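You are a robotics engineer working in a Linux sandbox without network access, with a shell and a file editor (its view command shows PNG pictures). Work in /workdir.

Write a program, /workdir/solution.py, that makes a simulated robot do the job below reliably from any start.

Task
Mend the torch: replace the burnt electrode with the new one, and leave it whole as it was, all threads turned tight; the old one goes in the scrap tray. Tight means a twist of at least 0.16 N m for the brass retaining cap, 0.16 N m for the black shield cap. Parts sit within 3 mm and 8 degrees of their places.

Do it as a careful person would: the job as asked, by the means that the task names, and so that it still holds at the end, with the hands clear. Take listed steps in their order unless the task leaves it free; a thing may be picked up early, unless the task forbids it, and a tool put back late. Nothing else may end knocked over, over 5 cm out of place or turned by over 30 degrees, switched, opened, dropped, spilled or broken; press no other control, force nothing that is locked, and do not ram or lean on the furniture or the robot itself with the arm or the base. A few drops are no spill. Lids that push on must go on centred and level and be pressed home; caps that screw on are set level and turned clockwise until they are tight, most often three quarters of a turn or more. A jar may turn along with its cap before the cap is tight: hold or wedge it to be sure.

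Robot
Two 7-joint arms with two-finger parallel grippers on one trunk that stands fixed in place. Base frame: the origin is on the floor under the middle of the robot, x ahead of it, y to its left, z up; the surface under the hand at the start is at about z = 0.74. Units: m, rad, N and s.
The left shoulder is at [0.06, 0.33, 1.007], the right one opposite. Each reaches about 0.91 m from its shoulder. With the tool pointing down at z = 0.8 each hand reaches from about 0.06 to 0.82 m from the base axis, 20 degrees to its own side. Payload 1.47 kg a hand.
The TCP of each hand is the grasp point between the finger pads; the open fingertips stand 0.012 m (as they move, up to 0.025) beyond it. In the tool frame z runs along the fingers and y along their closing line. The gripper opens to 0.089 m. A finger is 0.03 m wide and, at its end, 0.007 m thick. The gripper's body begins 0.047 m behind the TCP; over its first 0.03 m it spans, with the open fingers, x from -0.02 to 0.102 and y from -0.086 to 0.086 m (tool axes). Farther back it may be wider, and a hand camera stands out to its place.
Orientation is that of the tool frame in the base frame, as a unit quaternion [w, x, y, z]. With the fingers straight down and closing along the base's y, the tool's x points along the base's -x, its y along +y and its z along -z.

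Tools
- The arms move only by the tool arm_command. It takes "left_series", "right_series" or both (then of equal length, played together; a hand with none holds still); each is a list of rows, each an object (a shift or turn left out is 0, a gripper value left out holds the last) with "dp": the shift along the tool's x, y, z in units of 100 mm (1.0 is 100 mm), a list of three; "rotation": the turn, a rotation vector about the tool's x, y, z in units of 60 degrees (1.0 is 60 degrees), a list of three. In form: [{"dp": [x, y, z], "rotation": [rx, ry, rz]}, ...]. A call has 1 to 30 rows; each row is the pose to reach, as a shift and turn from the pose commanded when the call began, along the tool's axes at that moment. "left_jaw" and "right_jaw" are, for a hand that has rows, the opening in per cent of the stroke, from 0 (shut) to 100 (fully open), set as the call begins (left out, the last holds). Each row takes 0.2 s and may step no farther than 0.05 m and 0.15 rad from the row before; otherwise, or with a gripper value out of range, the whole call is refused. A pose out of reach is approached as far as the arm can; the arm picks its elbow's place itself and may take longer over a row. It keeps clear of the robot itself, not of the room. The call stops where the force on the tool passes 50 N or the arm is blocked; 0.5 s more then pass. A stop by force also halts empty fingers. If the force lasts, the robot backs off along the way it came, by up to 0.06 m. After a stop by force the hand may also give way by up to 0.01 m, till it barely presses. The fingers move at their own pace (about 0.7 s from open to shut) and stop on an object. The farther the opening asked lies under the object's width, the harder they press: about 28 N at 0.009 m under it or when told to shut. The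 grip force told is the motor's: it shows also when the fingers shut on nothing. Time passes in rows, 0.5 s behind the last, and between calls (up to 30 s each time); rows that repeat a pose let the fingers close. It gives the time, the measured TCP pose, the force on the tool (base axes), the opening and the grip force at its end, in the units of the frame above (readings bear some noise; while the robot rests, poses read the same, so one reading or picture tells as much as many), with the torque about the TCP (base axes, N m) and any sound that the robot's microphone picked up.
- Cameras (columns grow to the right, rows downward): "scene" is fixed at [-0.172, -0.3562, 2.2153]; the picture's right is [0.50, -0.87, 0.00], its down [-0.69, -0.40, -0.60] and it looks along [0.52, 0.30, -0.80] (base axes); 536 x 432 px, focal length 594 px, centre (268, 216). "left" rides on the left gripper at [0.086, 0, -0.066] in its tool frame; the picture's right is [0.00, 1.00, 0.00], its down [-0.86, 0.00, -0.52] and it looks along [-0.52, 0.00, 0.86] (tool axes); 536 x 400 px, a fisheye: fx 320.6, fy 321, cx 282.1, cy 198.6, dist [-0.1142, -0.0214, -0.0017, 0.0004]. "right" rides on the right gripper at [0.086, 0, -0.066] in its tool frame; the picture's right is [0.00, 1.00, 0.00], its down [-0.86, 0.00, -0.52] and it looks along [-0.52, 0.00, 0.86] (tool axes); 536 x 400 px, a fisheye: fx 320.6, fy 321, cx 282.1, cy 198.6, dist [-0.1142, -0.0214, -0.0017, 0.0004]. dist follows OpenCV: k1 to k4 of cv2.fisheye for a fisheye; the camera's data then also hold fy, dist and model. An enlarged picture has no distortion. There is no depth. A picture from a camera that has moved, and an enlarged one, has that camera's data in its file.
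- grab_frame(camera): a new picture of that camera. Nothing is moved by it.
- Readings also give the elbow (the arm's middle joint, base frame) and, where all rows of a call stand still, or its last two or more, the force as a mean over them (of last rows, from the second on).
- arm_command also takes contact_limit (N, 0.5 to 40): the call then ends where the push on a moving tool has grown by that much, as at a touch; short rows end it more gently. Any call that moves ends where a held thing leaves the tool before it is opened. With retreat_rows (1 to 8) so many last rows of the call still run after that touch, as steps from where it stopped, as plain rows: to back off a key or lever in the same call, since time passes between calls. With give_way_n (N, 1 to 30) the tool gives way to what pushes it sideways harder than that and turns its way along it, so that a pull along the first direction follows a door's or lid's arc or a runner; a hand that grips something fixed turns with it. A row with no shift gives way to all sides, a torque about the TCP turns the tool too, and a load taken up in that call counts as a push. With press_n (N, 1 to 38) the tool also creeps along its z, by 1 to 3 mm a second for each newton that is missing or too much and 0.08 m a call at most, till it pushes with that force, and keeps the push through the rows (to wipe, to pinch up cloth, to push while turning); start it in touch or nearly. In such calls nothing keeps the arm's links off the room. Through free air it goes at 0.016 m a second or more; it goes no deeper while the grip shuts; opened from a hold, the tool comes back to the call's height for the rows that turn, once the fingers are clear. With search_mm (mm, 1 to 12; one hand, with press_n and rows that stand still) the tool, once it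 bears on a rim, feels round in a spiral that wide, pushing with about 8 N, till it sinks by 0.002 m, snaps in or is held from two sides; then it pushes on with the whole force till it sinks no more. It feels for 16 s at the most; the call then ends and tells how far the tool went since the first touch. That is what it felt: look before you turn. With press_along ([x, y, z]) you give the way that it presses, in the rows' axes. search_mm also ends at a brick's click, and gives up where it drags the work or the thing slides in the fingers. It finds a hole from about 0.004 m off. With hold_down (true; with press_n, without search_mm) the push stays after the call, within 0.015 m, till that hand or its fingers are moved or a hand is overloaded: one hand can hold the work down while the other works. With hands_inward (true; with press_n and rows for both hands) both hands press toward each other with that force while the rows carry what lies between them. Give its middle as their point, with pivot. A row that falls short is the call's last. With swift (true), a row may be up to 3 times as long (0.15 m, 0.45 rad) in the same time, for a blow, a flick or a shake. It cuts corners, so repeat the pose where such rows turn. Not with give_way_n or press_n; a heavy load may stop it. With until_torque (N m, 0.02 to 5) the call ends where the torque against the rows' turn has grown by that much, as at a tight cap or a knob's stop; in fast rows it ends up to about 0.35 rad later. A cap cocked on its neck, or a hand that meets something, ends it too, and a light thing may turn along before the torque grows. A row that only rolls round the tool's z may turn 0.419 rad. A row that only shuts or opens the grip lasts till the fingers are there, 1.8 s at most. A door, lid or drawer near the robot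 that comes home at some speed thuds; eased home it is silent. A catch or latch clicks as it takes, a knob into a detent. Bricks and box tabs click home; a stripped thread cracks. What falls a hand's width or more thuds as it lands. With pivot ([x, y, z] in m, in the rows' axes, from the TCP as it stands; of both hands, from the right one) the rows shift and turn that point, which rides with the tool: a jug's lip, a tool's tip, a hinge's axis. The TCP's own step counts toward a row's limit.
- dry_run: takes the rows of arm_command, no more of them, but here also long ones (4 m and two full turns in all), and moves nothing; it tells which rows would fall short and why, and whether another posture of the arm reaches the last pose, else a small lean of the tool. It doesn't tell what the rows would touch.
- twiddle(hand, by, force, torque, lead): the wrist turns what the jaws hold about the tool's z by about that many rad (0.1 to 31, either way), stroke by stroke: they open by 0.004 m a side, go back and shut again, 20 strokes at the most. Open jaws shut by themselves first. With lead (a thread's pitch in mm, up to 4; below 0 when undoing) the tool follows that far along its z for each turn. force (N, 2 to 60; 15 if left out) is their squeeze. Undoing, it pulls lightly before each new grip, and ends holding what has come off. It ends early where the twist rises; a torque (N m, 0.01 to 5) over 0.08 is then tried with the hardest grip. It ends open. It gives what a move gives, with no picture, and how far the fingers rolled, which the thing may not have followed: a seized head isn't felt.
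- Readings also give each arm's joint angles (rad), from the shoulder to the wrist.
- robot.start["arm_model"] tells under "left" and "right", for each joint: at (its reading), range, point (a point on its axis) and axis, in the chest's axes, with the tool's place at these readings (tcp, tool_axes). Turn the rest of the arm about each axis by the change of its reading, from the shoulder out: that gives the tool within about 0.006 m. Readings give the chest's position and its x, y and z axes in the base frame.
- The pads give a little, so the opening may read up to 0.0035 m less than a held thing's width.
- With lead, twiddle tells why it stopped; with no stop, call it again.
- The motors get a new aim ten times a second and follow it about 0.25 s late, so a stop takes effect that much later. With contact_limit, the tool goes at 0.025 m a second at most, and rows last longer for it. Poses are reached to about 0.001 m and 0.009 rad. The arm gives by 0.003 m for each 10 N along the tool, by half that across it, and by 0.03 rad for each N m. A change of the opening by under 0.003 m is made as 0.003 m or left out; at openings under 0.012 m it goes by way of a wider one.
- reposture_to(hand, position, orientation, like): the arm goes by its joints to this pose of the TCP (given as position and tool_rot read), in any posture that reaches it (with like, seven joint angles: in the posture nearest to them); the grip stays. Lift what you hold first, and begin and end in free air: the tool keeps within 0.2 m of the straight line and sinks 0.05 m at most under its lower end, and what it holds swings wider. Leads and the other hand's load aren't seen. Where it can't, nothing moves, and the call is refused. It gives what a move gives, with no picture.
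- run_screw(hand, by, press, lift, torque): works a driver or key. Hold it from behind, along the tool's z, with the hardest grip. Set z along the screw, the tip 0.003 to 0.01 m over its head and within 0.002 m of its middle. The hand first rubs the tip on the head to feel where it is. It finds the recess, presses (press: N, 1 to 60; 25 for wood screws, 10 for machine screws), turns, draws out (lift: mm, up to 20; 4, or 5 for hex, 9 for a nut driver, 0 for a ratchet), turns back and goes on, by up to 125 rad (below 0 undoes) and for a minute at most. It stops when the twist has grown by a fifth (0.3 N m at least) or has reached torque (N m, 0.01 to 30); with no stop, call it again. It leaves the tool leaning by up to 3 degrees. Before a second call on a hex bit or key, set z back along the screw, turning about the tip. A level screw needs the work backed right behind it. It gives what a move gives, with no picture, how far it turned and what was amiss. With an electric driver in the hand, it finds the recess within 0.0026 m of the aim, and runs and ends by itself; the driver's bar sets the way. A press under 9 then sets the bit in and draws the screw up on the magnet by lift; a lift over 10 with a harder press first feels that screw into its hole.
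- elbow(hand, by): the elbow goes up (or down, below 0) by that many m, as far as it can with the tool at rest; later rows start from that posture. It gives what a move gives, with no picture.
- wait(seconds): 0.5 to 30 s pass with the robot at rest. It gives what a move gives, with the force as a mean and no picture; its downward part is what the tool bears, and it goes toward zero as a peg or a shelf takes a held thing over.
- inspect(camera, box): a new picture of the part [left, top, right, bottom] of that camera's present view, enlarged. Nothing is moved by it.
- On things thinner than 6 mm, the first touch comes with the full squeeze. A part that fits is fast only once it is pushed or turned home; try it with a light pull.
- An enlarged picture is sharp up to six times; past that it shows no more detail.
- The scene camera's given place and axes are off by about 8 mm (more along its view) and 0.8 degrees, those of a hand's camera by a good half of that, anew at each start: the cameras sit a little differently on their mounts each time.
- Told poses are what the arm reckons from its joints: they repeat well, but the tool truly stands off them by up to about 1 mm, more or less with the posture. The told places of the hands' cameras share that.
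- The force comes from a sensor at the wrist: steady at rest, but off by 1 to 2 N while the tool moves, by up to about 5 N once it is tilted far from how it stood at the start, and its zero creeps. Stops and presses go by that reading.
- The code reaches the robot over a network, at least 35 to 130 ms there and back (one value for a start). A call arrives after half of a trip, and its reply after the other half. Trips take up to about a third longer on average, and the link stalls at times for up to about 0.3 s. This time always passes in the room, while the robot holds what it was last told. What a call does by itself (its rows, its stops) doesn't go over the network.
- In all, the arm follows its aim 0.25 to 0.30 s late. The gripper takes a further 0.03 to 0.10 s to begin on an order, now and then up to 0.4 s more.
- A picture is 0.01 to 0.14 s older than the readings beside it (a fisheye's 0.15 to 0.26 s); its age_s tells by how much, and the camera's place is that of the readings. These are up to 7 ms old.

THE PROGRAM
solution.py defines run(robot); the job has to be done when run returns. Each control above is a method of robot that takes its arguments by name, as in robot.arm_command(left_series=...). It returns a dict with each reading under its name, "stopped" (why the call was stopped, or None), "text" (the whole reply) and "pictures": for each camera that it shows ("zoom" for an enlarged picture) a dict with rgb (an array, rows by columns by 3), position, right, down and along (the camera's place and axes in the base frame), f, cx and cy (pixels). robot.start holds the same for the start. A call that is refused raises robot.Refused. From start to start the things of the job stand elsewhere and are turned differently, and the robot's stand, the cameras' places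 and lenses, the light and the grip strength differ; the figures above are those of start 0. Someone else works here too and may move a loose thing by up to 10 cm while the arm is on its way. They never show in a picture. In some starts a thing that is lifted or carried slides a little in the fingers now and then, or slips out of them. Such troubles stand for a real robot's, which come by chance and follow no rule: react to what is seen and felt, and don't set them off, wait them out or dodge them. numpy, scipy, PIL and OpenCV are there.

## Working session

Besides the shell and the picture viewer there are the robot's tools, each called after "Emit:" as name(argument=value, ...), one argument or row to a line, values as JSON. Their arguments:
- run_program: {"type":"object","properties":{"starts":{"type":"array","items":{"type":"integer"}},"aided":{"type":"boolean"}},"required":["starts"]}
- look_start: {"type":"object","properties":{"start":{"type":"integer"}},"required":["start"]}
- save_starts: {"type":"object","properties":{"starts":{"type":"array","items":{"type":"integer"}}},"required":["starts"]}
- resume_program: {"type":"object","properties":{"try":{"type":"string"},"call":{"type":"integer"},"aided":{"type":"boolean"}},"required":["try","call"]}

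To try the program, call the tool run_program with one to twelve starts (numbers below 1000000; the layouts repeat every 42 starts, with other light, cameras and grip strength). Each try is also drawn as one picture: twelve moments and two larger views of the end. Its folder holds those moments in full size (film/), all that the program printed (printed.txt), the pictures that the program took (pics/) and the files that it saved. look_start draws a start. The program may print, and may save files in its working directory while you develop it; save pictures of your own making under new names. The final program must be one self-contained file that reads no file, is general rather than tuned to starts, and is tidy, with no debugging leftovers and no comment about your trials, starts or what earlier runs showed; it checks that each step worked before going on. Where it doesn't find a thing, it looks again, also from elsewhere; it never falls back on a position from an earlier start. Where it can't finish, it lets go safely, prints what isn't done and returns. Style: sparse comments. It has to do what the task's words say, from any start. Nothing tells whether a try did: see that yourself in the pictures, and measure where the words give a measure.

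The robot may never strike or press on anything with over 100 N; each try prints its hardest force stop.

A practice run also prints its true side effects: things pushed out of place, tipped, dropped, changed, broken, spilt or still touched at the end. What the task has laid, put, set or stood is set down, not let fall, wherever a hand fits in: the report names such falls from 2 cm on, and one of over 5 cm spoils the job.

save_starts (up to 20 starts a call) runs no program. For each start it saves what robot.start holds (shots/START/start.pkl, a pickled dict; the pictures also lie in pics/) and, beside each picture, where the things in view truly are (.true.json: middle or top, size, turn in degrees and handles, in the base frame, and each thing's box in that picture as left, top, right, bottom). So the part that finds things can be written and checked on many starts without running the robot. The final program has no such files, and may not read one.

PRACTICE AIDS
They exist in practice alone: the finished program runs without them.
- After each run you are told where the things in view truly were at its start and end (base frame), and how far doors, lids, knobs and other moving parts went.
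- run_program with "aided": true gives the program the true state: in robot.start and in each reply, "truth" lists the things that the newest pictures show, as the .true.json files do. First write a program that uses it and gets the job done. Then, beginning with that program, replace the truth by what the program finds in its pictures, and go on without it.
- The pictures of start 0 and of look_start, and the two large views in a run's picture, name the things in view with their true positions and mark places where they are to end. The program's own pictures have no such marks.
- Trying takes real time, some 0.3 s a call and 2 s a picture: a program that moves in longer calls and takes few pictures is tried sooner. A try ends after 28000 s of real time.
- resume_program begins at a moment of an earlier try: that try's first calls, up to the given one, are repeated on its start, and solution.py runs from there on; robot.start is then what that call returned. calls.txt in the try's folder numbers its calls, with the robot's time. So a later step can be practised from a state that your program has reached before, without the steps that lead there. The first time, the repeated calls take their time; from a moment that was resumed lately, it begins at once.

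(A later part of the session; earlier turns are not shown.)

View /workdir/v/a.png

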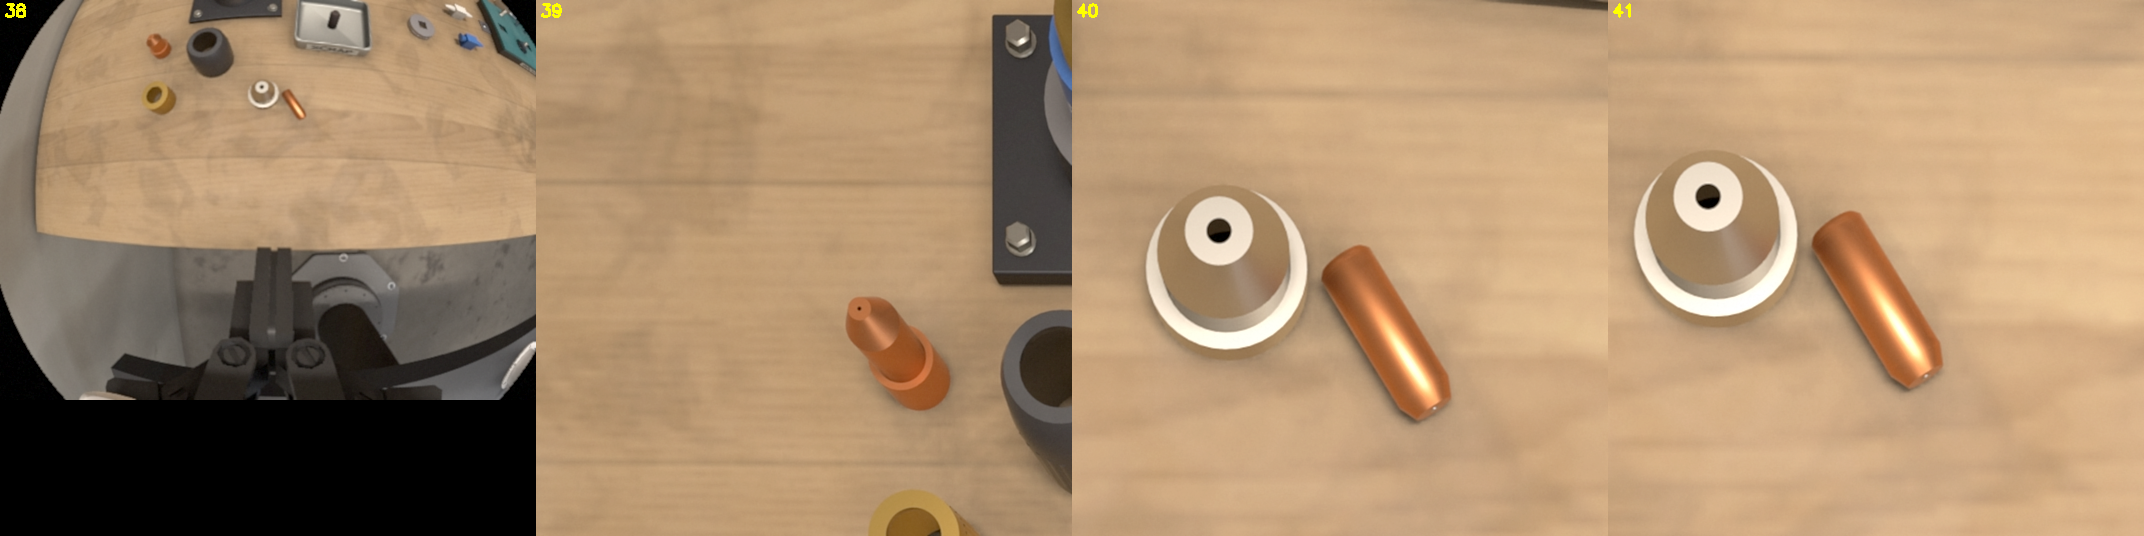

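```bash
cd /workdir && wc -l src/*.py && cat src/a_motion.py
```

```text
  242 src/a_motion.py
  186 src/b_vision.py
  135 src/c_world.py
  521 src/d_job.py
   21 src/dev.py
 1105 total
"""Replace the burnt electrode of the plasma torch, with the left hand and its camera."""
import cv2
import numpy as np
from scipy.spatial.transform import Rotation

UP = np.array([0.0, 0.0, 1.0])
TABLE = 0.74
TRAVEL = TABLE + 0.18
STROKE = 0.089
CELL = 0.004


class Trouble(Exception):
    """The job cannot go on."""


class Dropped(Trouble):
    """The held part has left the fingers."""


def unit(v):
    return v / np.maximum(np.linalg.norm(v, axis=-1, keepdims=True), 1e-12)


def spin(vector):
    return cv2.Rodrigues(np.asarray(vector, float))[0]


def rotvec(matrix):
    return Rotation.from_matrix(matrix).as_rotvec()


def attitude(yaw, lean=0.0):
    """Tool axes. At yaw 0 the camera is on the robot's side; lean tips the fingers toward the camera's side."""
    return spin(UP * np.radians(yaw)) @ spin([0, np.radians(lean), 0]) @ np.diag([-1.0, 1.0, -1.0])


def at_height(point, z):
    return np.array([point[0], point[1], z])


def bearing(vector):
    return np.degrees(np.arctan2(vector[1], vector[0]))


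def apart(a, b):
    return np.linalg.norm((a - b)[..., :2], axis=-1)


def grid(centre, reach, step):
    side = np.arange(-reach, reach + step / 2, step)
    return centre + np.stack(np.meshgrid(side, side, [0.0], indexing="ij"), -1)[:, :, 0]


class Arm:
    def __init__(self, robot, side):
        self.robot, self.side = robot, side
        self.model = robot.start["arm_model"][side]
        self.chest = np.array(robot.start["chest position"])
        self.shoulder = self.chest + self.model["point"][0]
        self.wall = self.shoulder[1] + 0.165
        self.load = None
        self.read(robot.start)
        self.aim_p, self.aim_R, self.doubt = self.p.copy(), self.R.copy(), 1.0

    def read(self, reply):
        def own(name):
            return np.array(reply[f"{self.side}_{name}"])

        self.p, self.R = own("position"), Rotation.from_quat(np.roll(own("tool_rot"), -1)).as_matrix()
        self.width, self.q = float(own("gripper_width")), own("joint angles")
        self.force, self.torque = own("force"), own("wrist_torque")

    def mind(self, stop):
        if self.load and (self.width < 0.005 or "left the tool" in (stop or "")):
            part, self.load = self.load, None
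            raise Dropped(f"the {part.name} slipped out of the fingers")
        if "blocked" in (stop or ""):
            raise Trouble("the arm is blocked")
        return stop

    def angles(self):
        """Commanded yaw, unwrapped by the wrist joint, and lean."""
        R = self.aim_R
        guess = 180 + np.degrees(self.q[6] - self.q[0] - self.q[2])
        yaw = np.degrees(np.arctan2(-R[0, 1], R[1, 1]))
        return guess + (yaw - guess + 180) % 360 - 180, np.degrees(np.arctan2(R[2, 0], -R[2, 2]))

    def chain(self, q):
        """Joint points with the TCP last, tool axes and Jacobian at the joint angles q."""
        points = self.chest + np.vstack([self.model["point"], self.model["tcp"]])
        axes = np.vstack([self.model["axis"], self.model["tool_axes"]])
        for i in range(7):
            turn = spin(unit(axes[i]) * (q[i] - self.model["at"][i]))
            points[i + 1:] = (points[i + 1:] - points[i]) @ turn.T + points[i]
            axes[i + 1:] = axes[i + 1:] @ turn.T
        return points, axes[7:].T, np.vstack([np.cross(axes[:7], points[7] - points[:7]).T, axes[:7].T])

    def track(self, q, p, R):
        for _ in range(3):
            points, axes, J = self.chain(q)
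            error = np.r_[p - points[7], rotvec(R @ axes.T)]
            q = q + J.T @ np.linalg.solve(J @ J.T + 1e-5 * np.eye(6), error)
        return q, points, np.linalg.norm(error)

    def rehearse(self, q, poses):
        """Whether the arm, moving its joints least, gets through the poses within reach and clear of the wall."""
        low, high = np.array(self.model["range"]).T
        allowed = max(self.wall - 0.165, self.chain(q)[0][3, 1] + 0.003)
        for p, R in poses:
            q, points, error = self.track(q, p, R)
            if error > 0.003 or q[3] < 0.65 or min((q - low).min(), (high - q).min()) < 0.08:
                return False
            if points[3, 1] > allowed or points[4:7, 1].max() > self.wall - 0.11:
                return False
        return True

    def posture_for(self, *stops):
        """Joint angles at the present pose from which the stops can be passed, or None."""
        poses = self.line(*stops)
        if self.rehearse(self.q, poses):
            return self.q
        for way in (-1, 1):
            q = self.q
            for step in range(1, 13):
                points, _, J = self.chain(q)
                idle = np.linalg.svd(J)[2][-1]
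                idle *= way * np.sign(self.chain(q + 0.01 * idle)[0][3, 1] - points[3, 1])
                q, points, _ = self.track(q + 0.12 * idle, self.aim_p, self.aim_R)
                if way > 0 and points[3, 1] > self.wall - 0.165 or points[3, 1] < self.shoulder[1] - 0.2:
                    break
                if step % 3 == 0 and self.rehearse(q, poses):
                    return q
        return None

    def line(self, *stops, step=0.045):
        """Poses from the commanded one through stops given as (position, yaw, lean)."""
        p0, (yaw0, lean0), poses = self.aim_p, self.angles(), []
        for p, yaw, lean in stops:
            count = int(np.ceil(max(np.linalg.norm(p - p0) / step, np.hypot(yaw - yaw0, lean - lean0) / 7.2, 1)))
            for f in np.arange(1, count + 1) / count:
                poses.append((p0 + (p - p0) * f, attitude(yaw0 + (yaw - yaw0) * f, lean0 + (lean - lean0) * f)))
            p0, yaw0, lean0 = p, yaw, lean
        return poses

    def send(self, steps, jaw=None, **options):
        rows = [{"dp": (shift * 10).tolist(), "rotation": (turn * 3 / np.pi).tolist()} for shift, turn in steps]
        if jaw is not None:
            options[self.side + "_jaw"] = float(np.clip(100 * jaw / STROKE, 0, 100))
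        reply = self.robot.arm_command(**{self.side + "_series": rows}, **options)
        self.read(reply)
        stop, (shift, turn) = reply["stopped"], steps[-1]
        if stop and "row's line" in stop and shift.any() and np.linalg.norm(turn) < 0.02:
            way = unit(self.aim_R @ shift)
            self.aim_p, self.doubt = self.aim_p + way * (way @ (self.p - self.aim_p)), max(self.doubt, 0.4)
        elif stop or "press_n" in options:
            self.aim_p, self.aim_R, self.doubt = self.p.copy(), self.R.copy(), 1.0
        else:
            self.aim_p, self.aim_R = self.aim_p + self.aim_R @ shift, self.aim_R @ spin(turn)
        LOG(self, reply, options)  # DEV
        return self.mind(stop)

    def go(self, p, yaw=None, lean=None, jaw=None, step=0.045, **options):
        """Move on a straight line. Returns why the move was stopped, or None."""
        yaw0, lean0 = self.angles()
        poses = self.line((p, yaw0 if yaw is None else yaw, lean0 if lean is None else lean), step=step)
        while poses:
            batch, poses = poses[:22], poses[22:]
            if not poses and not options:
                batch += batch[-1:] * 2
            back = self.aim_R.T
            stop = self.send([(back @ (q - self.aim_p), rotvec(back @ R)) for q, R in batch], jaw, **options)
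            if stop:
                return stop
        # Rows count from the commanded pose, which isn't told: keep an estimate of it.
        if not options and np.linalg.norm(self.p - self.aim_p) < 0.003:
            gain = self.doubt / (self.doubt + 1)
            self.doubt = self.doubt * (1 - gain) + 0.01
            self.aim_p = self.aim_p + gain * (self.p - self.aim_p)
            self.aim_R = spin(gain * rotvec(self.R @ self.aim_R.T)) @ self.aim_R
        return None

    def touch(self, p, limit):
        """Creep toward p. Returns whether something was met on the way."""
        return self.go(p, step=0.004, contact_limit=limit) is not None

    def rise(self):
        if self.aim_p[2] < TRAVEL - 0.002:
            self.go(at_height(self.aim_p, TRAVEL), step=0.02 if self.load else 0.045)

    def repose(self, p, R, like):
        quaternion = np.roll(Rotation.from_matrix(R).as_quat(), 1)
        reply = self.robot.reposture_to(hand=self.side, position=p.tolist(), orientation=quaternion.tolist(),
                                        like=np.asarray(like).tolist())
        self.read(reply)
        LOG(self, reply, {"like": like})  # DEV
        if reply["stopped"] or np.linalg.norm(self.p - p) > 0.005:
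            self.aim_p, self.aim_R, self.doubt = self.p.copy(), self.R.copy(), 1.0
        else:
            self.aim_p, self.aim_R, self.doubt = p.copy(), R, 0.3
        self.mind(reply["stopped"])

    def home(self):
        """Take up a posture high over the work from which most places are easy to reach."""
        yaw = 90 if self.q[6] < 0 else 270
        if self.aim_p[2] < TABLE + 0.24:
            self.go(at_height(self.aim_p, TABLE + 0.25))
        self.repose(self.shoulder + [0.5, -0.18, 0.04], attitude(yaw),
                    [0.345, 0.2, 0, 1.8, 0, 1.1, np.radians(yaw) + 0.345 - np.pi])

    def travel(self, p, yaw, lean=0.0, jaw=None, then=()):
        """Move through free air, first changing the posture if this move or those that follow need it."""
        self.rise()
        like = self.posture_for((p, yaw, lean), *then)
        if like is None:
            self.home()
            like = self.posture_for((p, yaw, lean), *then)
        if like is None:
            raise Trouble("a place is out of reach")
        if like is not self.q:
            self.repose(self.aim_p, self.aim_R, like)
        if self.go(p, yaw, lean, jaw):
            raise Trouble("the hand met something on its way")

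    def jaw(self, opening):
        self.send([(np.zeros(3), np.zeros(3))], opening)

    def let_go(self, opening):
        self.load = None
        self.jaw(opening)

    def roll(self, degrees, rise=0.0, step=23.0, **options):
        """Turn the upright hand anticlockwise as seen from above."""
        count = max(int(np.ceil(abs(degrees) / step)), 1)
        shares = np.arange(1, count + 1) / count
        return self.send([(-UP * rise * f, -UP * np.radians(degrees) * f) for f in shares], **options)

    def swing_to(self, azimuth):
        """Turn the whole arm about its shoulder."""
        offset = self.p - self.shoulder
        turns = np.outer(np.arange(1, 15) / 14, UP * np.radians(azimuth - bearing(offset)))
        self.send([(self.R.T @ (spin(turn) @ offset - offset), self.R.T @ turn) for turn in turns])
```

```bash
cd /workdir && cat src/b_vision.py src/c_world.py
```

```text
from a_motion import *  # DEV


def box(x, y, z, step=0.006):
    sides = [np.linspace(low, high, int((high - low) / step) + 2) for low, high in (x, y, z)]
    points = np.stack(np.meshgrid(*sides), -1).reshape(-1, 3)
    return points[((points == points.min(0)) | (points == points.max(0))).any(1)]


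def finger_points(opening):
    half = opening / 2
    finger = np.vstack([box((-0.015, 0.015), (half, half + 0.008), (0.005, 0.025)),
                        box((-0.015, 0.015), (half, half + 0.016), (-0.02, 0.005)),
                        box((-0.02, 0.02), (half + 0.005, half + 0.035), (-0.05, -0.025))])
    return np.vstack([finger, finger * [1, -1, 1]])


def hand_points(opening):
    """Points on the outside of the fingers, the gripper's body, the camera and the wrist, in tool axes."""
    around = np.arange(32) * np.pi / 16
    wrist = [(0.05 * np.cos(a), 0.055 * np.sin(a), -z) for a in around for z in np.arange(0.075, 0.3, 0.015)]
    return np.vstack([finger_points(opening), wrist,
                      box((-0.02, 0.02), (-0.04 - opening / 2, 0.04 + opening / 2), (-0.077, -0.047)),
                      box((0.065, 0.104), (-0.02, 0.02), (-0.1, -0.047)),
                      box((-0.065, -0.045), (-0.025, 0.025), (-0.14, -0.09))])


class View:
    """A picture of the hand camera, with the camera's place corrected by mount (shift and turn in tool axes)."""

    def __init__(self, picture, arm, mount):
        self.picture, self.tcp, self.tool = picture, arm.p, arm.R
        self.remount(mount)
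        rgb, wide = np.asarray(picture["rgb"], np.float32), "dist" in picture
        self.size = np.array(rgb.shape[1::-1])
        self.clear = np.ones(rgb.shape[:2], np.uint8)
        if wide:
            hand = self.project(arm.p + finger_points(arm.width) @ arm.R.T)
            hand = np.vstack([hand, self.size * [[0.1, 1], [0.95, 1]]])
            cv2.fillConvexPoly(self.clear, cv2.convexHull(hand.astype(np.int32)), 0)
        # Tones are red against green, blue against green, and green, on a log scale.
        logs = np.log(cv2.GaussianBlur(rgb, (0, 0), 0.8 if wide else 2.5) + 4)
        self.tones = logs @ np.float32([[1, 0, 0], [-1, -1, 1], [0, 1, 0]]) * self.clear[..., None]
        # Edges are kept as the cosine and sine of twice their direction, and their power.
        logs = cv2.GaussianBlur(np.log(rgb + 12), (0, 0), 1.0 if wide else 1.4)
        gx, gy = cv2.Sobel(logs, -1, 1, 0, scale=1 / 8), cv2.Sobel(logs, -1, 0, 1, scale=1 / 8)
        power = (gx * gx + gy * gy).sum(2)
        scale = self.clear / (power + 6 * np.median(power) + 2e-5)
        self.edges = np.dstack([(gx * gx - gy * gy).sum(2) * scale, 2 * (gx * gy).sum(2) * scale, power])

    def remount(self, mount):
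        self.mount = mount
        told = np.array([self.picture[name] for name in ("right", "down", "along")])
        self.axes = told @ self.tool @ spin(mount[3:]).T @ self.tool.T
        self.eye = self.picture["position"] + self.tool @ mount[:3]

    def project(self, points):
        picture, local = self.picture, (points - self.eye) @ self.axes.T
        if "dist" in picture:
            radius = np.maximum(np.hypot(local[..., 0], local[..., 1]), 1e-9)
            angle = np.arctan2(radius, local[..., 2])
            scale = np.where(angle < 1.1, angle * np.polyval([*picture["dist"][::-1], 1], angle * angle), 9) / radius
        else:
            scale = 1 / np.maximum(local[..., 2], 1e-3)
        focal = [picture["f"], picture.get("fy", picture["f"])]
        return local[..., :2] * scale[..., None] * focal + [picture["cx"], picture["cy"]]

    def lines(self, points, tangents):
        """Pixels and picture normals of edge points."""
        pixels = self.project(points)
        along = unit(self.project(points + 2e-4 * tangents) - pixels)
        return pixels, along[..., ::-1] * [1, -1]

    def shows(self, tone, spread):
        return (np.abs(self.tones - tone) < spread).all(2).astype(np.float32)


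def sample(image, pixels):
    flat = pixels.reshape(-1, 2).astype(np.float32)
    flat = np.pad(flat, ((0, 1024 - len(flat) % 1024), (0, 0))).reshape(-1, 1024, 2)
    values = cv2.remap(image, flat, None, cv2.INTER_LINEAR).reshape(-1, *image.shape[2:])
    return values[:pixels.size // 2].reshape(*pixels.shape[:-1], *image.shape[2:])


def agreement(field, normals):
    """1 on a clear edge with that normal, -1 on one across it, 0 on plain ground."""
    nx, ny = normals[..., 0], normals[..., 1]
    return field[..., 0] * (nx * nx - ny * ny) + field[..., 1] * 2 * nx * ny


def outline(stack, out, high, spacing):
    """Edges of turned bodies on one axis, seen from (out, 0, high): points, tangents and the body of each."""
    points, tangents, owners = [], [], []
    for owner, profile in enumerate(stack):
        steps = np.diff(profile, axis=0)
        normals = unit(steps[:, ::-1] * [1, -1])
        for i, (r, z) in enumerate(profile):
            count = 2 * max(int(np.pi * r / spacing), 3)
            angle = (np.arange(count) + 0.5) * 2 * np.pi / count
            faces = normals[max(i - 1, 0):i + 1]
            lit = faces[:, :1] * (out * np.cos(angle) - r) + faces[:, 1:] * (high - z) > 0
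            angle = angle[lit.any(0) if len(faces) == 1 or faces[0] @ faces[1] < 0.92 else lit[0] != lit[1]]
            points.append(np.c_[r * np.cos(angle), r * np.sin(angle), 0 * angle + z])
            tangents.append(np.c_[-np.sin(angle), np.cos(angle), 0 * angle])
        for (r, z), step, (nr, nz) in zip(profile, steps, normals):
            cos = (r - nz * (high - z) / nr) / max(out, 1e-6) if nr > 0.1 else 2
            count = round(np.linalg.norm(step) / spacing)
            for sin in np.sqrt(1 - cos * cos) * np.array([-1, 1]) if abs(cos) < 1 and count else ():
                rs, zs = ([r, z] + np.outer((np.arange(count) + 0.5) / count, step)).T
                points.append(np.c_[rs * cos, rs * sin, zs])
                tangents.append(np.tile(unit(np.array([step[0] * cos, step[0] * sin, step[1]])), (count, 1)))
        owners += [owner] * (sum(map(len, points)) - len(owners))
    points, tangents = np.vstack(points), np.vstack(tangents)
    rays = points + np.geomspace(5e-4, 0.09, 26)[:, None, None] * unit([out, 0, high] - points)
    radius, seen = np.hypot(rays[..., 0], rays[..., 1]), np.ones(len(points), bool)
    for profile in stack:
        seen &= (radius > np.interp(rays[..., 2], profile[:, 1], profile[:, 0], 0, 0) - 2e-4).all(0)
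    return points[seen], tangents[seen], np.array(owners)[seen]


def frames(eye, feet, axis):
    """For bodies at feet along axis: their axes as rows, x toward the eye, and the eye's place in them."""
    axis = np.broadcast_to(axis, feet.shape)
    high = ((eye - feet) * axis).sum(-1)
    across = eye - feet - high[..., None] * axis
    x = unit(across)
    return np.stack([x, np.cross(axis, x), axis], -2), np.linalg.norm(across, axis=-1), high


def rank(view, stack, feet, axis, blur, spacing):
    """How well the picture's edges back each of many places."""
    field = cv2.GaussianBlur(view.edges[..., :2], (0, 0), blur)
    frame, out, high = frames(view.eye, feet, axis)
    groups, scores = np.round(np.arctan2(out, high) / 0.1), np.zeros(len(feet))
    for group in np.unique(groups):
        members = np.flatnonzero(groups == group)
        points, tangents, _ = outline(stack, out[members].mean(), high[members].mean(), spacing)
        for some in np.array_split(members, 1 + len(members) // 2000):
            pixels, normals = view.lines(feet[some, None] + points @ frame[some], tangents @ frame[some])
            scores[some] = agreement(sample(field, pixels), normals).mean(1)
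    return scores


def snap(view, pixels, normals, width):
    """For each edge point, the way to the picture's edges near it and how well they back it."""
    reach = np.arange(-np.ceil(3 * width) - 1, np.ceil(3 * width) + 2)
    field = sample(view.edges, pixels[:, None] + reach[:, None] * normals[:, None])
    before, here, after = (np.sqrt(field[:, s, 2]) for s in (slice(-2), slice(1, -1), slice(2, None)))
    peak = (here > before) & (here >= after)
    offset = reach[1:-1] + peak * 0.5 * (after - before) / np.maximum(2 * here - before - after, 1e-9)
    weight = peak * np.maximum(agreement(field[:, 1:-1], normals[:, None]), 0) ** 2
    weight = weight * np.exp(-0.5 * (offset / width) ** 2)
    total = weight.sum(1)
    return (weight * offset).sum(1) / (total + 1e-9), np.minimum(total, 1)


def freedom(shifts=(), turns=(), mount=()):
    """Ways in which a fit may move a body or the camera, each as long as it is likely to go."""
    rows = [np.r_[s, np.zeros(9)] for s in shifts] + [np.r_[np.zeros(3), t, np.zeros(6)] for t in turns]
    return np.array(rows + [np.r_[np.zeros(6), m] for m in mount])


def fit(views, stack, foot, axis, ways, widest):
    """Lay the outline on the pictures' edges. Returns foot, axis and the share of each body's edges found."""
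    amount, mount = np.zeros(len(ways)), views[0].mount
    for width in np.repeat([w for w in (40, 30, 20, 12, 8, 5, 3, 2) if w <= widest], 2):
        change = amount @ ways
        at, along = foot + change[:3], spin(change[3:6]) @ axis
        stiffness, pull, found, total = np.eye(len(ways)), -amount, np.zeros(len(stack)), np.zeros(len(stack))
        for view in views:
            view.remount(mount + change[6:])
            frame, out, high = frames(view.eye, at, along)
            points, tangents, owners = outline(stack, out, high, 0.001)
            points = at + points @ frame
            pixels, normals = view.lines(points, tangents @ frame)
            inside = ((pixels > 3) & (pixels < view.size - 4)).all(1)
            gap, weight = snap(view, pixels, normals, width)
            slope = np.stack([((view.project(points + e) - pixels) * normals).sum(1) for e in 1e-5 * np.eye(3)], 1)
            J = 1e5 * np.c_[slope, np.cross(points - at, slope),
                            -slope @ view.tool, -np.cross(points - view.eye, slope) @ view.tool] @ ways.T
            weighted = J.T * weight * inside / max(width, 3) ** 2
            stiffness, pull = stiffness + weighted @ J, pull + weighted @ gap
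            found += np.bincount(owners, weight * inside, len(stack))
            total += np.bincount(owners, 0.5 + 0.5 * inside, len(stack))
        amount = amount + np.linalg.solve(stiffness, pull)
    return at, along, found / np.maximum(total, 20)
from b_vision import *  # DEV

# Tones against the table's wood, and their spread.
WOOD = (-0.005, -0.01, -0.2), (0.055, 0.12, 0.7)
COPPER = (0.42, -0.45, -0.6), (0.2, 0.3, 0.9)
BURNT = (-0.05, 0.24, -1.5), (0.13, 0.15, 0.7)
BRASS = (0.17, -0.65, -0.55), (0.14, 0.35, 0.8)
STEEL = (-0.04, 0.08, -0.45), (0.12, 0.2, 0.8)
BLACK = (-0.02, 0.1, -1.35), (0.12, 0.2, 0.6)
TIN = (-0.21, 0.25, 0.1), (0.12, 0.2, 1.0)

# Half lengths and height, and the height of the tray's floor.
PLATE = np.array([0.05, 0.06, 0.008])
TRAY = np.array([0.045, 0.04, 0.025])
TRAY_FLOOR = 0.004


class Part:
    """A turned part, in mm: its profile (radius, height), its foot's height in the torch, and how it is gripped."""

    def __init__(self, name, profile, seat=0, grip=0, width=0, tone=STEEL, droop=0, threaded=False):
        self.name, self.tone, self.droop, self.threaded = name, tone, droop, threaded
        self.profile, self.seat, self.grip, self.width = (np.array(mm) / 1000 for mm in (profile, seat, grip, width))
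        self.radius, self.height = self.profile.max(0)
        self.opening = 2 * self.radius + 0.015
        self.foot, self.axis, self.in_torch = None, UP, False

    def middle(self):
        return self.foot + self.axis * self.height / 2

    def extent(self, axis, way):
        """How far the part reaches from its foot along way."""
        cos = np.clip(axis @ way, -1, 1)
        return (self.profile @ [np.sqrt(1 - cos * cos), cos]).max()

    def rests(self):
        """The axes with which it can rest on the table, upright first."""
        side = spin([0, np.radians(90 + self.droop), 0]) @ UP
        return [UP, -UP] + [spin(UP * np.radians(heading)) @ side for heading in range(0, 360, 15)]

    def coloured(self, view, wood, feet, axis):
        """The share of its surface that shows its colour, if it were at feet."""
        z = np.linspace(0.12, 0.88, 5) * self.height
        r = 0.8 * np.interp(z, self.profile[:, 1], self.profile[:, 0])
        skin = np.vstack([np.c_[r * np.cos(angle), r * np.sin(angle), z] for angle in (-0.6, 0, 0.6)])
        pixels = view.project(feet[..., None, :] + skin @ frames(view.eye, feet, axis)[0])
        return sample(view.shows(wood + self.tone[0], self.tone[1]), pixels).mean(-1)


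def disc(cells):
    side = np.arange(-cells, cells + 1)
    return (np.hypot(side[:, None], side) < cells + 0.3).astype(np.uint8)


class Table:
    """The table top round the torch: where bare wood shows, and how high the rest may stand."""

    def __init__(self, torch, views):
        self.cells, self.torch = grid(torch, 0.4, CELL), torch
        self.tray, self.tray_axes = None, None
        tones = np.array([sample(view.tones, view.project(self.cells)) for view in views])
        seen = tones[..., 2] > 0.5
        near = tones[seen & (apart(self.cells, torch) < 0.2)]
        self.wood = np.median(near, 0)
        for _ in range(3):
            self.wood = np.median(near[(np.abs(near - self.wood) < [0.12, 0.2, 0.7]).all(1)], 0)
        votes = (np.abs(tones - self.wood - WOOD[0]) < WOOD[1]).all(-1).sum(0)
        free = (votes >= np.maximum(0.25 * seen.sum(0), 1)).astype(np.uint8)
        _, blobs, stats, _ = cv2.connectedComponentsWithStats(1 - cv2.morphologyEx(free, cv2.MORPH_OPEN, disc(2)))
        area = stats[blobs, cv2.CC_STAT_AREA] * (blobs > 0)
        self.blocked, self.large = area > 5, area > 2000
        self.wall = self.cells[0, (~self.blocked).sum(0) * CELL > 0.1, 1].max(initial=torch[1] + 0.3)
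        self.blocked &= self.outside(torch, np.eye(3), PLATE) > 0.01

    def outside(self, centre, axes, size):
        return (np.abs((self.cells - centre) @ axes)[..., :2] - size[:2]).max(-1)

    def heights(self, parts):
        # Small things are taken to be low, large ones to rise like the leaning cards.
        run = self.large * CELL
        for i in range(1, len(run)):
            run[i] += run[i - 1] * self.large[i]
        heights = np.clip(2 * run, 0.03, 0.3) * self.blocked
        heights[self.outside(self.torch, np.eye(3), PLATE) < 0.001] = PLATE[2]
        if self.tray is not None:
            outside = self.outside(self.tray, self.tray_axes, TRAY)
            heights[outside < 0.002] = TRAY[2] + 0.002
            heights[outside < -0.005] = TRAY_FLOOR
        for part in parts:
            for z in np.linspace(0, part.height, 12):
                r, centre = np.interp(z, part.profile[:, 1], part.profile[:, 0]), part.foot + part.axis * z
                top = centre[2] + r * np.hypot(*part.axis[:2]) + 0.004 - TABLE
                heights = np.maximum(heights, top * (apart(self.cells, centre) < r + CELL / 2))
        return heights.astype(np.float32)

    def rooms(self, poses, opening, parts):
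        """For each pose of the hand, by how many cells (up to 3) it clears things; -1 where it meets them."""
        heights = self.heights(parts)
        grown = np.array([cv2.dilate(heights, disc(cells)) for cells in range(4)])
        hand, rooms = hand_points(opening), []
        for tcp, yaw, lean in poses:
            points = tcp + hand @ attitude(yaw, lean).T - self.cells[0, 0]
            i, j = np.clip(np.round(points[:, :2] / CELL).astype(int), 0, len(heights) - 1).T
            rooms.append((points[:, 2] > grown[:, i, j]).all(1).sum() - 1)
        return np.array(rooms)

    def bare(self, view, spot, radius):
        around = self.cells[apart(self.cells, spot) < radius]
        return sample(view.shows(self.wood + WOOD[0], WOOD[1]), view.project(around)).mean() > 0.8

    def see_tray(self, view):
        """Look for the tray's rim round a patch of tin. Returns whether it was found."""
        tin = sample(view.shows(self.wood + TIN[0], TIN[1]), view.project(self.cells + UP * TRAY[2] / 2))
        ring = disc(21) - np.pad(disc(17), 4)
        hemmed = cv2.filter2D(np.float32(self.blocked), -1, ring / ring.sum())
        whole = cv2.erode(sample(view.clear, view.project(self.cells + UP * TRAY[2])), disc(11))
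        centres = self.cells[(cv2.blur(tin, (13, 13)) > 0.5) & (hemmed < 0.3) & (whole > 0)
                             & (apart(self.cells, self.torch) > 0.08)]
        if not len(centres):
            return False
        along = np.linspace(-0.75, 0.75, 12)
        ways = [spin(UP * np.pi / 2 * quarter) for quarter in range(4)]
        rim = np.vstack([np.c_[0 * along + 1, along, 0 * along + 1] @ way.T for way in ways]) * (TRAY - [0.001, 0.001, 0])
        tangents = np.repeat([way[:, 1] for way in ways], len(along), 0)
        field, best = cv2.GaussianBlur(view.edges[..., :2], (0, 0), 2), (0, None, None)
        for axes in (spin(UP * np.radians(turn)) for turn in range(0, 180, 5)):
            pixels, normals = view.lines(centres[:, None] + rim @ axes.T, tangents @ axes.T)
            scores = agreement(sample(field, pixels), normals).mean(1)
            if scores.max() > best[0]:
                best = scores.max(), centres[scores.argmax()], axes
        self.score, self.best = best[0], best  # DEV
        if best[0] > 0.45:
            _, self.tray, self.tray_axes = best
            self.blocked &= self.outside(self.tray, self.tray_axes, TRAY) > 0.014
        return best[0] > 0.45
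```

```bash
cd /workdir && sed -n 1,330p src/d_job.py
```

```text
from c_world import *  # DEV

TIGHT = 0.26
LEAN_LIMITS = -28, 58


class Eyes:
    """Keeps track of the torch, the tray and the parts."""

    def __init__(self, robot, arm):
        self.robot, self.arm = robot, arm
        self.mount, self.wide, self.table = np.zeros(6), None, None
        electrode = [(6, 0), (6, 31.8), (4.2, 36), (1.1, 36)]
        self.body = Part("torch", [(33, 8), (33, 28), (24, 28), (24, 52), (20, 52), (20, 61), (19, 62.3), (12.8, 62.3),
                                   (12.8, 73), (12, 74), (9.55, 74), (9.55, 81.2), (6.4, 81.2)])
        self.old = Part("burnt electrode", electrode, 74, 39, 12, BURNT)
        self.new = Part("new electrode", electrode, 74, 39, 12, COPPER)
        self.nozzle = Part("nozzle", [(10, 0), (12.5, 0), (12.5, 16), (9.8, 16), (9.8, 37), (4, 46), (0.7, 46)],
                           74, 44, 19.6, COPPER, droop=7)
        self.brass = Part("brass retaining cap", [(12.7, 0), (16.85, 0), (16.85, 31), (10.2, 31)],
                          63, 31, 33.7, BRASS, threaded=True)
        self.shield = Part("shield", [(10.3, 0), (16.5, 0), (16.5, 9), (13.2, 9), (13.2, 19), (6.5, 31), (2.4, 31)],
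                           94, 27, 33, STEEL, droop=18)
        self.cap = Part("black shield cap", [(20, 0), (24, 0), (24, 34), (22.2, 47), (19, 54), (13.6, 54)],
                        53, 33, 48, BLACK, threaded=True)
        self.built_in = [self.body, self.old, self.nozzle, self.brass, self.shield, self.cap]

    def seat(self, part):
        return self.table.torch + UP * part.seat

    def others(self, part):
        return [other for other in self.built_in + [self.new] if other is not part and other.foot is not None]

    def look(self):
        reply = self.robot.grab_frame(camera="left")
        self.wide = View(reply["pictures"]["left"], self.arm, self.mount)
        PIC(self.arm, self.wide, reply)  # DEV
        return self.wide

    def zoom(self, point, radius):
        lens = self.wide
        point = lens.tcp + lens.tool @ self.arm.R.T @ (point - self.arm.p)
        half = np.clip(radius * lens.picture["f"] / np.linalg.norm(point - lens.eye), 45, 110)
        pixel = np.clip(lens.project(point), 0, lens.size - 1)
        corners = np.clip([pixel - half, pixel + half], 0, lens.size - 1).astype(int).ravel().tolist()
        reply = self.robot.inspect(camera="left", box=corners)
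        view = View(reply["pictures"]["zoom"], self.arm, self.mount)
        PIC(self.arm, view, reply)  # DEV
        return view

    def lookouts(self, *points):
        """Slanting pictures of the points, each from the first side that the arm reaches."""
        for point, yaws in points:
            offset = at_height(point - self.arm.shoulder, 0)
            point = self.arm.shoulder + unit(offset) * min(np.linalg.norm(offset), 0.85)
            point[1] = min(point[1], self.arm.wall - 0.2)
            self.arm.rise()
            for yaw in yaws:
                tcp = at_height(point - 0.15 * attitude(yaw)[:, 0], TABLE + 0.24)
                if self.arm.posture_for((tcp, yaw, 30)) is not None:
                    self.arm.travel(tcp, yaw, 30, jaw=0)
                    yield self.look()
                    break

    def sweep(self, near):
        """Pictures round a place, and then of all the work area."""
        torch = self.table.torch
        return self.lookouts((near, (180, 135, 225)), (near, (270, 90, 225)), (torch + [-0.1, 0.12, 0], (270, 225)),
                             (torch + [-0.1, -0.18, 0], (90, 135)), (torch + [0.12, -0.18, 0], (170, 135)),
                             (torch + [0.12, 0.08, 0], (180, 225)), (torch + [-0.22, -0.05, 0], (90, 270)))

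    def survey(self):
        arm, views, votes = self.arm, [], 0
        stack = [part.profile + [0, part.seat] for part in (self.body, self.shield, self.cap)]
        ahead = at_height(arm.shoulder + [0.6, -0.15, 0], TABLE)
        feet = grid(ahead, 0.27, 0.005)
        views.append(self.look())
        for view in self.lookouts(*[(ahead + [x, y, 0], (180, 90)) for x, y in ((0, 0), (0.05, -0.15), (-0.15, -0.1))]):
            views.append(view)
            votes = sum(cv2.dilate(rank(view, stack, feet.reshape(-1, 3), UP, 1.5, 0.006).reshape(feet.shape[:2]), disc(1))
                        for view in views)
            torch = feet.reshape(-1, 3)[votes.argmax()]
            SAY("torch", torch, votes.max(), votes[apart(feet, torch) > 0.04].max())  # DEV
            if votes.max() > 1.4 * votes[apart(feet, torch) > 0.04].max():
                break
        else:
            raise Trouble("the torch was not found")
        arm.wall = Table(torch, views).wall
        views += self.lookouts((torch + [0.17, 0.03, 0], (180, 200)), (torch + [0.17, -0.2, 0], (170, 150)),
                               (torch + [-0.08, -0.2, 0], (90, 135)))
        torch = self.calibrate(torch, stack, views)
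        for view in views:
            view.remount(self.mount)
        self.table = Table(torch, views)
        for part in self.built_in:
            part.foot, part.in_torch = self.seat(part), True
        if not any(map(self.table.see_tray, views)):
            self.find_tray(torch)
        guesses = [guess for view in views for guess in self.guesses(self.new, view, [UP])]
        self.find(self.new, max(guesses, key=lambda guess: guess[0])[1] if guesses else torch)
        self.table.blocked &= apart(self.table.cells, self.new.middle()) > 0.022

    def calibrate(self, torch, stack, views):
        """Looking at the torch from all round tells both its axis and how the camera sits on the hand."""
        ways = freedom(np.eye(3)[:2] * 0.005, mount=np.diag([0.003, 0.003, 0.003, 0.004, 0.004, 0.0015]))
        for yaws in ((45, 135, 225, 315), (290, 210, 130, 50), (70, 150, 230, 310)):
            zooms = []
            for far, yaw in zip((0, 1, 0, 1), yaws):
                self.arm.travel(torch + UP * (0.165 + 0.03 * far) + attitude(yaw)[:, 1] * 0.02 * far, yaw, jaw=0.04)
                views.append(self.look())
                zooms.append(self.zoom(torch + UP * 0.07, 0.06))
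            start = torch
            torch, _, found = fit(zooms, stack, torch, UP, ways, 40)
            SAY("calibrated", torch, found, zooms[0].mount)  # DEV
            if found.min() > 0.5:
                self.mount = zooms[0].mount
                return torch
            torch = start
        raise Trouble("the torch could not be measured")

    def match(self, view, part, feet, axis, ways):
        """The best fit of the part that starts from one of the feet: how sure it is, its foot and its axis."""
        foot = feet[rank(view, [part.profile], feet, axis, 3, 0.002).argmax()]
        foot, axis, found = fit([view], [part.profile], foot, axis, ways, 5 if abs(axis[2]) > 0.9 else 20)
        colour = part.coloured(view, self.table.wood, foot, axis)
        SAY("  match", part.name, foot, axis, found, colour)  # DEV
        return found[0] * min(1, 0.5 + 1.25 * colour), foot, axis

    def match_loose(self, view, part, foot, axis):
        turns = [] if abs(axis[2]) > 0.9 else [UP * 0.1, np.cross(UP, axis) * 0.03]
        feet = grid(foot, 0.007, 0.0007).reshape(-1, 3)
        return self.match(view, part, feet, axis, freedom(np.eye(3)[:2] * 0.002, turns))

    def match_height(self, part, foot, axis, heights):
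        view = self.zoom(foot + axis * part.height / 2 + UP * np.mean(heights) / 2, part.height / 2 + 0.016)
        feet = foot + np.arange(*heights, 0.0005)[:, None] * UP
        return self.match(view, part, feet, axis, freedom(np.diag([0.0004, 0.0004, 0.002])))

    def sight(self, part):
        """Measure a loose part at its known place. Returns whether it is still there."""
        view = self.zoom(part.middle(), part.height / 2 + 0.016)
        sure, foot, axis = self.match_loose(view, part, part.foot, part.axis)
        if sure > 0.35:
            part.foot, part.axis = foot, axis
        return sure > 0.35

    def on_torch(self, part):
        """Whether the part stands on the torch; its foot is then measured."""
        sure, foot, _ = self.match_height(part, self.seat(part), UP, (-0.002, 0.03))
        if sure > 0.33:
            part.foot, part.axis = at_height(self.table.torch, foot[2]), UP
        part.in_torch = sure > 0.33
        return part.in_torch

    def over_torch(self, part, yaw):
        self.arm.travel(at_height(self.table.torch, TRAVEL), yaw, jaw=part.opening)
        return self.on_torch(part)

    def guesses(self, part, view, axes):
        """For each axis, the likeliest places of the part in a wide picture."""
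        heights = self.table.heights(self.others(part))
        floors = self.table.cells + UP * (heights * (heights < 0.01))[..., None]
        shown = sample(view.shows(self.table.wood + part.tone[0], part.tone[1]), view.project(floors + UP * 0.008))
        floors = floors[(cv2.erode(heights, disc(4)) < 0.01) & (cv2.dilate(shown, disc(4)) > 0.5)]
        floors = np.vstack([floors, floors + [CELL / 2, CELL / 2, 0]])
        for axis in axes:
            feet = floors + at_height(-axis * part.height / 2, part.extent(axis, -UP))
            colour = part.coloured(view, self.table.wood, feet, axis)
            feet, colour = feet[colour > 0.3], colour[colour > 0.3]
            scores = rank(view, [part.profile], feet, axis, 1.2, 0.003) * (0.5 + 0.5 * colour)
            for _ in range(3):
                if scores.max(initial=0) > 0.12:
                    yield scores.max(), feet[scores.argmax()], axis
                    scores[apart(feet, feet[scores.argmax()]) < 0.03] = 0

    def search(self, part, view, axes, enough):
        """Check the likeliest places in a wide picture by enlarged ones."""
        guesses = sorted(self.guesses(part, view, axes), key=lambda guess: -guess[0])
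        for _ in range(3):
            if not guesses:
                break
            middles = np.array([foot + axis * part.height / 2 for _, foot, axis in guesses])
            near = apart(middles, middles[0]) < 0.03
            close_up = self.zoom(middles[0], part.height / 2 + 0.025)
            fits = [self.match_loose(close_up, part, *guesses[i][1:]) for i in np.flatnonzero(near)[:8]]
            sure, foot, axis = max(fits, key=lambda found: found[0])
            if sure > enough:
                part.foot, part.axis = foot, axis
                return True
            guesses = [guess for guess, done in zip(guesses, near) if not done]
        return False

    def find(self, part, near):
        """Look for a part that is not where it was thought to be."""
        SAY("find", part.name, near)  # DEV
        part.foot, part.in_torch = None, False
        if apart(near, self.table.torch) < 0.04 and self.over_torch(part, 90):
            return
        for view in self.sweep(near):
            if self.search(part, view, [UP], 0.55) or self.search(part, view, part.rests(), 0.45):
                SAY("found", part.name, part.foot, part.axis)  # DEV
                return
        if not self.over_torch(part, 180):
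            raise Trouble(f"the {part.name} was not found")

    def find_tray(self, near):
        if not any(map(self.table.see_tray, self.sweep(near))):
            raise Trouble("the scrap tray was not found")


class Job:
    def __init__(self, robot):
        self.robot, self.arm = robot, Arm(robot, "left")
        self.eyes = eyes = Eyes(robot, self.arm)
        self.held_foot, self.held_axis, self.tried = None, None, []
        outer = [eyes.cap, eyes.shield, eyes.brass, eyes.nozzle]
        self.steps = ([("take off", part, self.park) for part in outer] + [("scrap", eyes.old, self.scrap)]
                      + [("fit", part, self.fit_on) for part in [eyes.new] + outer[::-1]])

    def mend(self):
        Arm(self.robot, "right").swing_to(-35)
        self.arm.home()
        self.arm.jaw(0)
        self.eyes.survey()
        while self.steps:
            self.handle(*self.steps[0][1:])
            del self.steps[0]
        self.arm.home()

    def handle(self, part, deliver):
        """Get hold of the part and deliver it, anew after each mishap."""
        for _ in range(10):
            try:
                SAY("HANDLE", part.name, deliver.__name__, part.in_torch)  # DEV
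                if (self.take(part) if part.in_torch else self.pick(part)) and deliver(part):
                    return
            except Dropped as mishap:
                print(f"Looking for it again: {mishap}.")
                self.robot.wait(seconds=2)
                self.eyes.find(part, self.arm.p)
        raise Trouble(f"the {part.name} could not be put in its place")

    def choose(self, poses, part):
        """Which of the poses to go down to: the first in reach, with as much room as there is."""
        arm = self.arm
        rooms = self.eyes.table.rooms(poses, part.opening, self.eyes.others(part))
        arm.rise()
        for afresh in (False, True):
            if afresh:
                arm.home()
            for i in np.argsort(-rooms, kind="stable")[:(rooms >= 0).sum()]:
                tcp, yaw, lean = poses[i]
                if np.linalg.norm(tcp - 0.27 * attitude(yaw, lean)[:, 2] - arm.shoulder) < 0.71:
                    if arm.posture_for((at_height(tcp, TRAVEL), yaw, lean), poses[i]) is not None:
                        SAY("choose", poses[i], rooms[i], afresh)  # DEV
                        return i
        raise Trouble(f"there is no room for the hand with the {part.name}")

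    def hover(self, pose, jaw=None):
        self.arm.travel(at_height(pose[0], TRAVEL), *pose[1:], jaw=jaw, then=[pose])

    def stances(self, point):
        """Yaws and leans for a place, the handiest first. Leaning lengthens the reach."""
        outward = 180 + round(bearing(point - self.arm.shoulder), -1)
        return ([(yaw, 0) for yaw in sorted(range(30, 331, 15), key=lambda yaw: abs(yaw - 90))]
                + [(outward + side, lean) for lean in (20, 30, 40, 50, 56) for side in (0, -20, 20, -40, 40)])

    @staticmethod
    def grasp(part, yaw, lean):
        """The hand's pose for a loose part. For a lying one, yaw counts from its top end."""
        if abs(part.axis[2]) < 0.9:
            yaw = (yaw + 180 + bearing(part.axis)) % 360
        lowest = 0.0015 + 0.025 * np.cos(np.radians(lean)) + 0.015 * abs(np.sin(np.radians(lean)))
        if part.axis[2] > 0.9:
            return part.foot + UP * max(part.grip, lowest), yaw, lean
        side = attitude(yaw)[:, 0]
        if lean < 0:
            # Stood up by leaning over, the part has to reach beyond the fingers.
            tcp = part.foot + side * (0.028 - part.extent(part.axis, -side))
        else:
            tcp = part.foot + part.axis * 0.4 * part.height - side * 0.025 * np.sin(np.radians(lean))
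        return at_height(tcp, part.foot[2] - part.extent(part.axis, -UP) + lowest), yaw, lean

    def close_on(self, part):
        arm = self.arm
        arm.jaw(0)
        low, high = (part.width - 0.004, part.width + 0.003) if part.axis[2] > 0.9 else (0.008, part.opening - 0.01)
        if not low < arm.width < high:
            SAY("bad width", arm.width)  # DEV
            arm.jaw(part.opening)
            return False
        self.held_foot, self.held_axis = (arm.R.T @ v * [1, 0, 1] for v in (part.foot - arm.p, part.axis))
        arm.load, part.in_torch, self.tried = part, False, []
        return True

    def pick(self, part):
        """Pick up a loose part, looking at it again at each stage of the way down."""
        arm, eyes = self.arm, self.eyes
        if part.axis[2] > 0.9:
            stances = self.stances(part.foot)
        elif part.axis[2] < -0.9:
            stances = [(yaw, lean or LEAN_LIMITS[0]) for yaw, lean in self.stances(part.foot)]
        else:
            stances = [(0, LEAN_LIMITS[0])] + [(yaw, lean) for lean in (0, 25, 45) for yaw in (0, 180)]
        stances.sort(key=self.tried.count)
        stance = stances[self.choose([self.grasp(part, *stance) for stance in stances], part)]
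        self.tried.append(stance)
        self.hover(self.grasp(part, *stance), part.opening)
        if eyes.sight(part):
            tcp, yaw, _ = self.grasp(part, *stance)
            arm.go(at_height(tcp, part.foot[2] + part.extent(part.axis, UP) + 0.042), yaw)
            if eyes.sight(part):
                tcp, yaw, _ = self.grasp(part, *stance)
                arm.go(at_height(tcp, arm.aim_p[2]), yaw)
                if not arm.touch(tcp, 6) and not arm.go(tcp) and eyes.sight(part):
                    arm.go(self.grasp(part, *stance)[0])
                    if self.close_on(part):
                        return True
        eyes.find(part, part.foot)
        return False

    def take(self, part):
        """Take the uppermost part off the torch."""
        arm, eyes = self.arm, self.eyes
        yaw = 20 if part.threaded else 90
        self.hover((eyes.seat(part) + UP * part.grip, yaw, 0), part.opening)
        if eyes.on_torch(part):
            if part.foot[2] < eyes.seat(part)[2] + 0.002:
                part.foot = eyes.seat(part)
            tcp = part.foot + UP * part.grip
```

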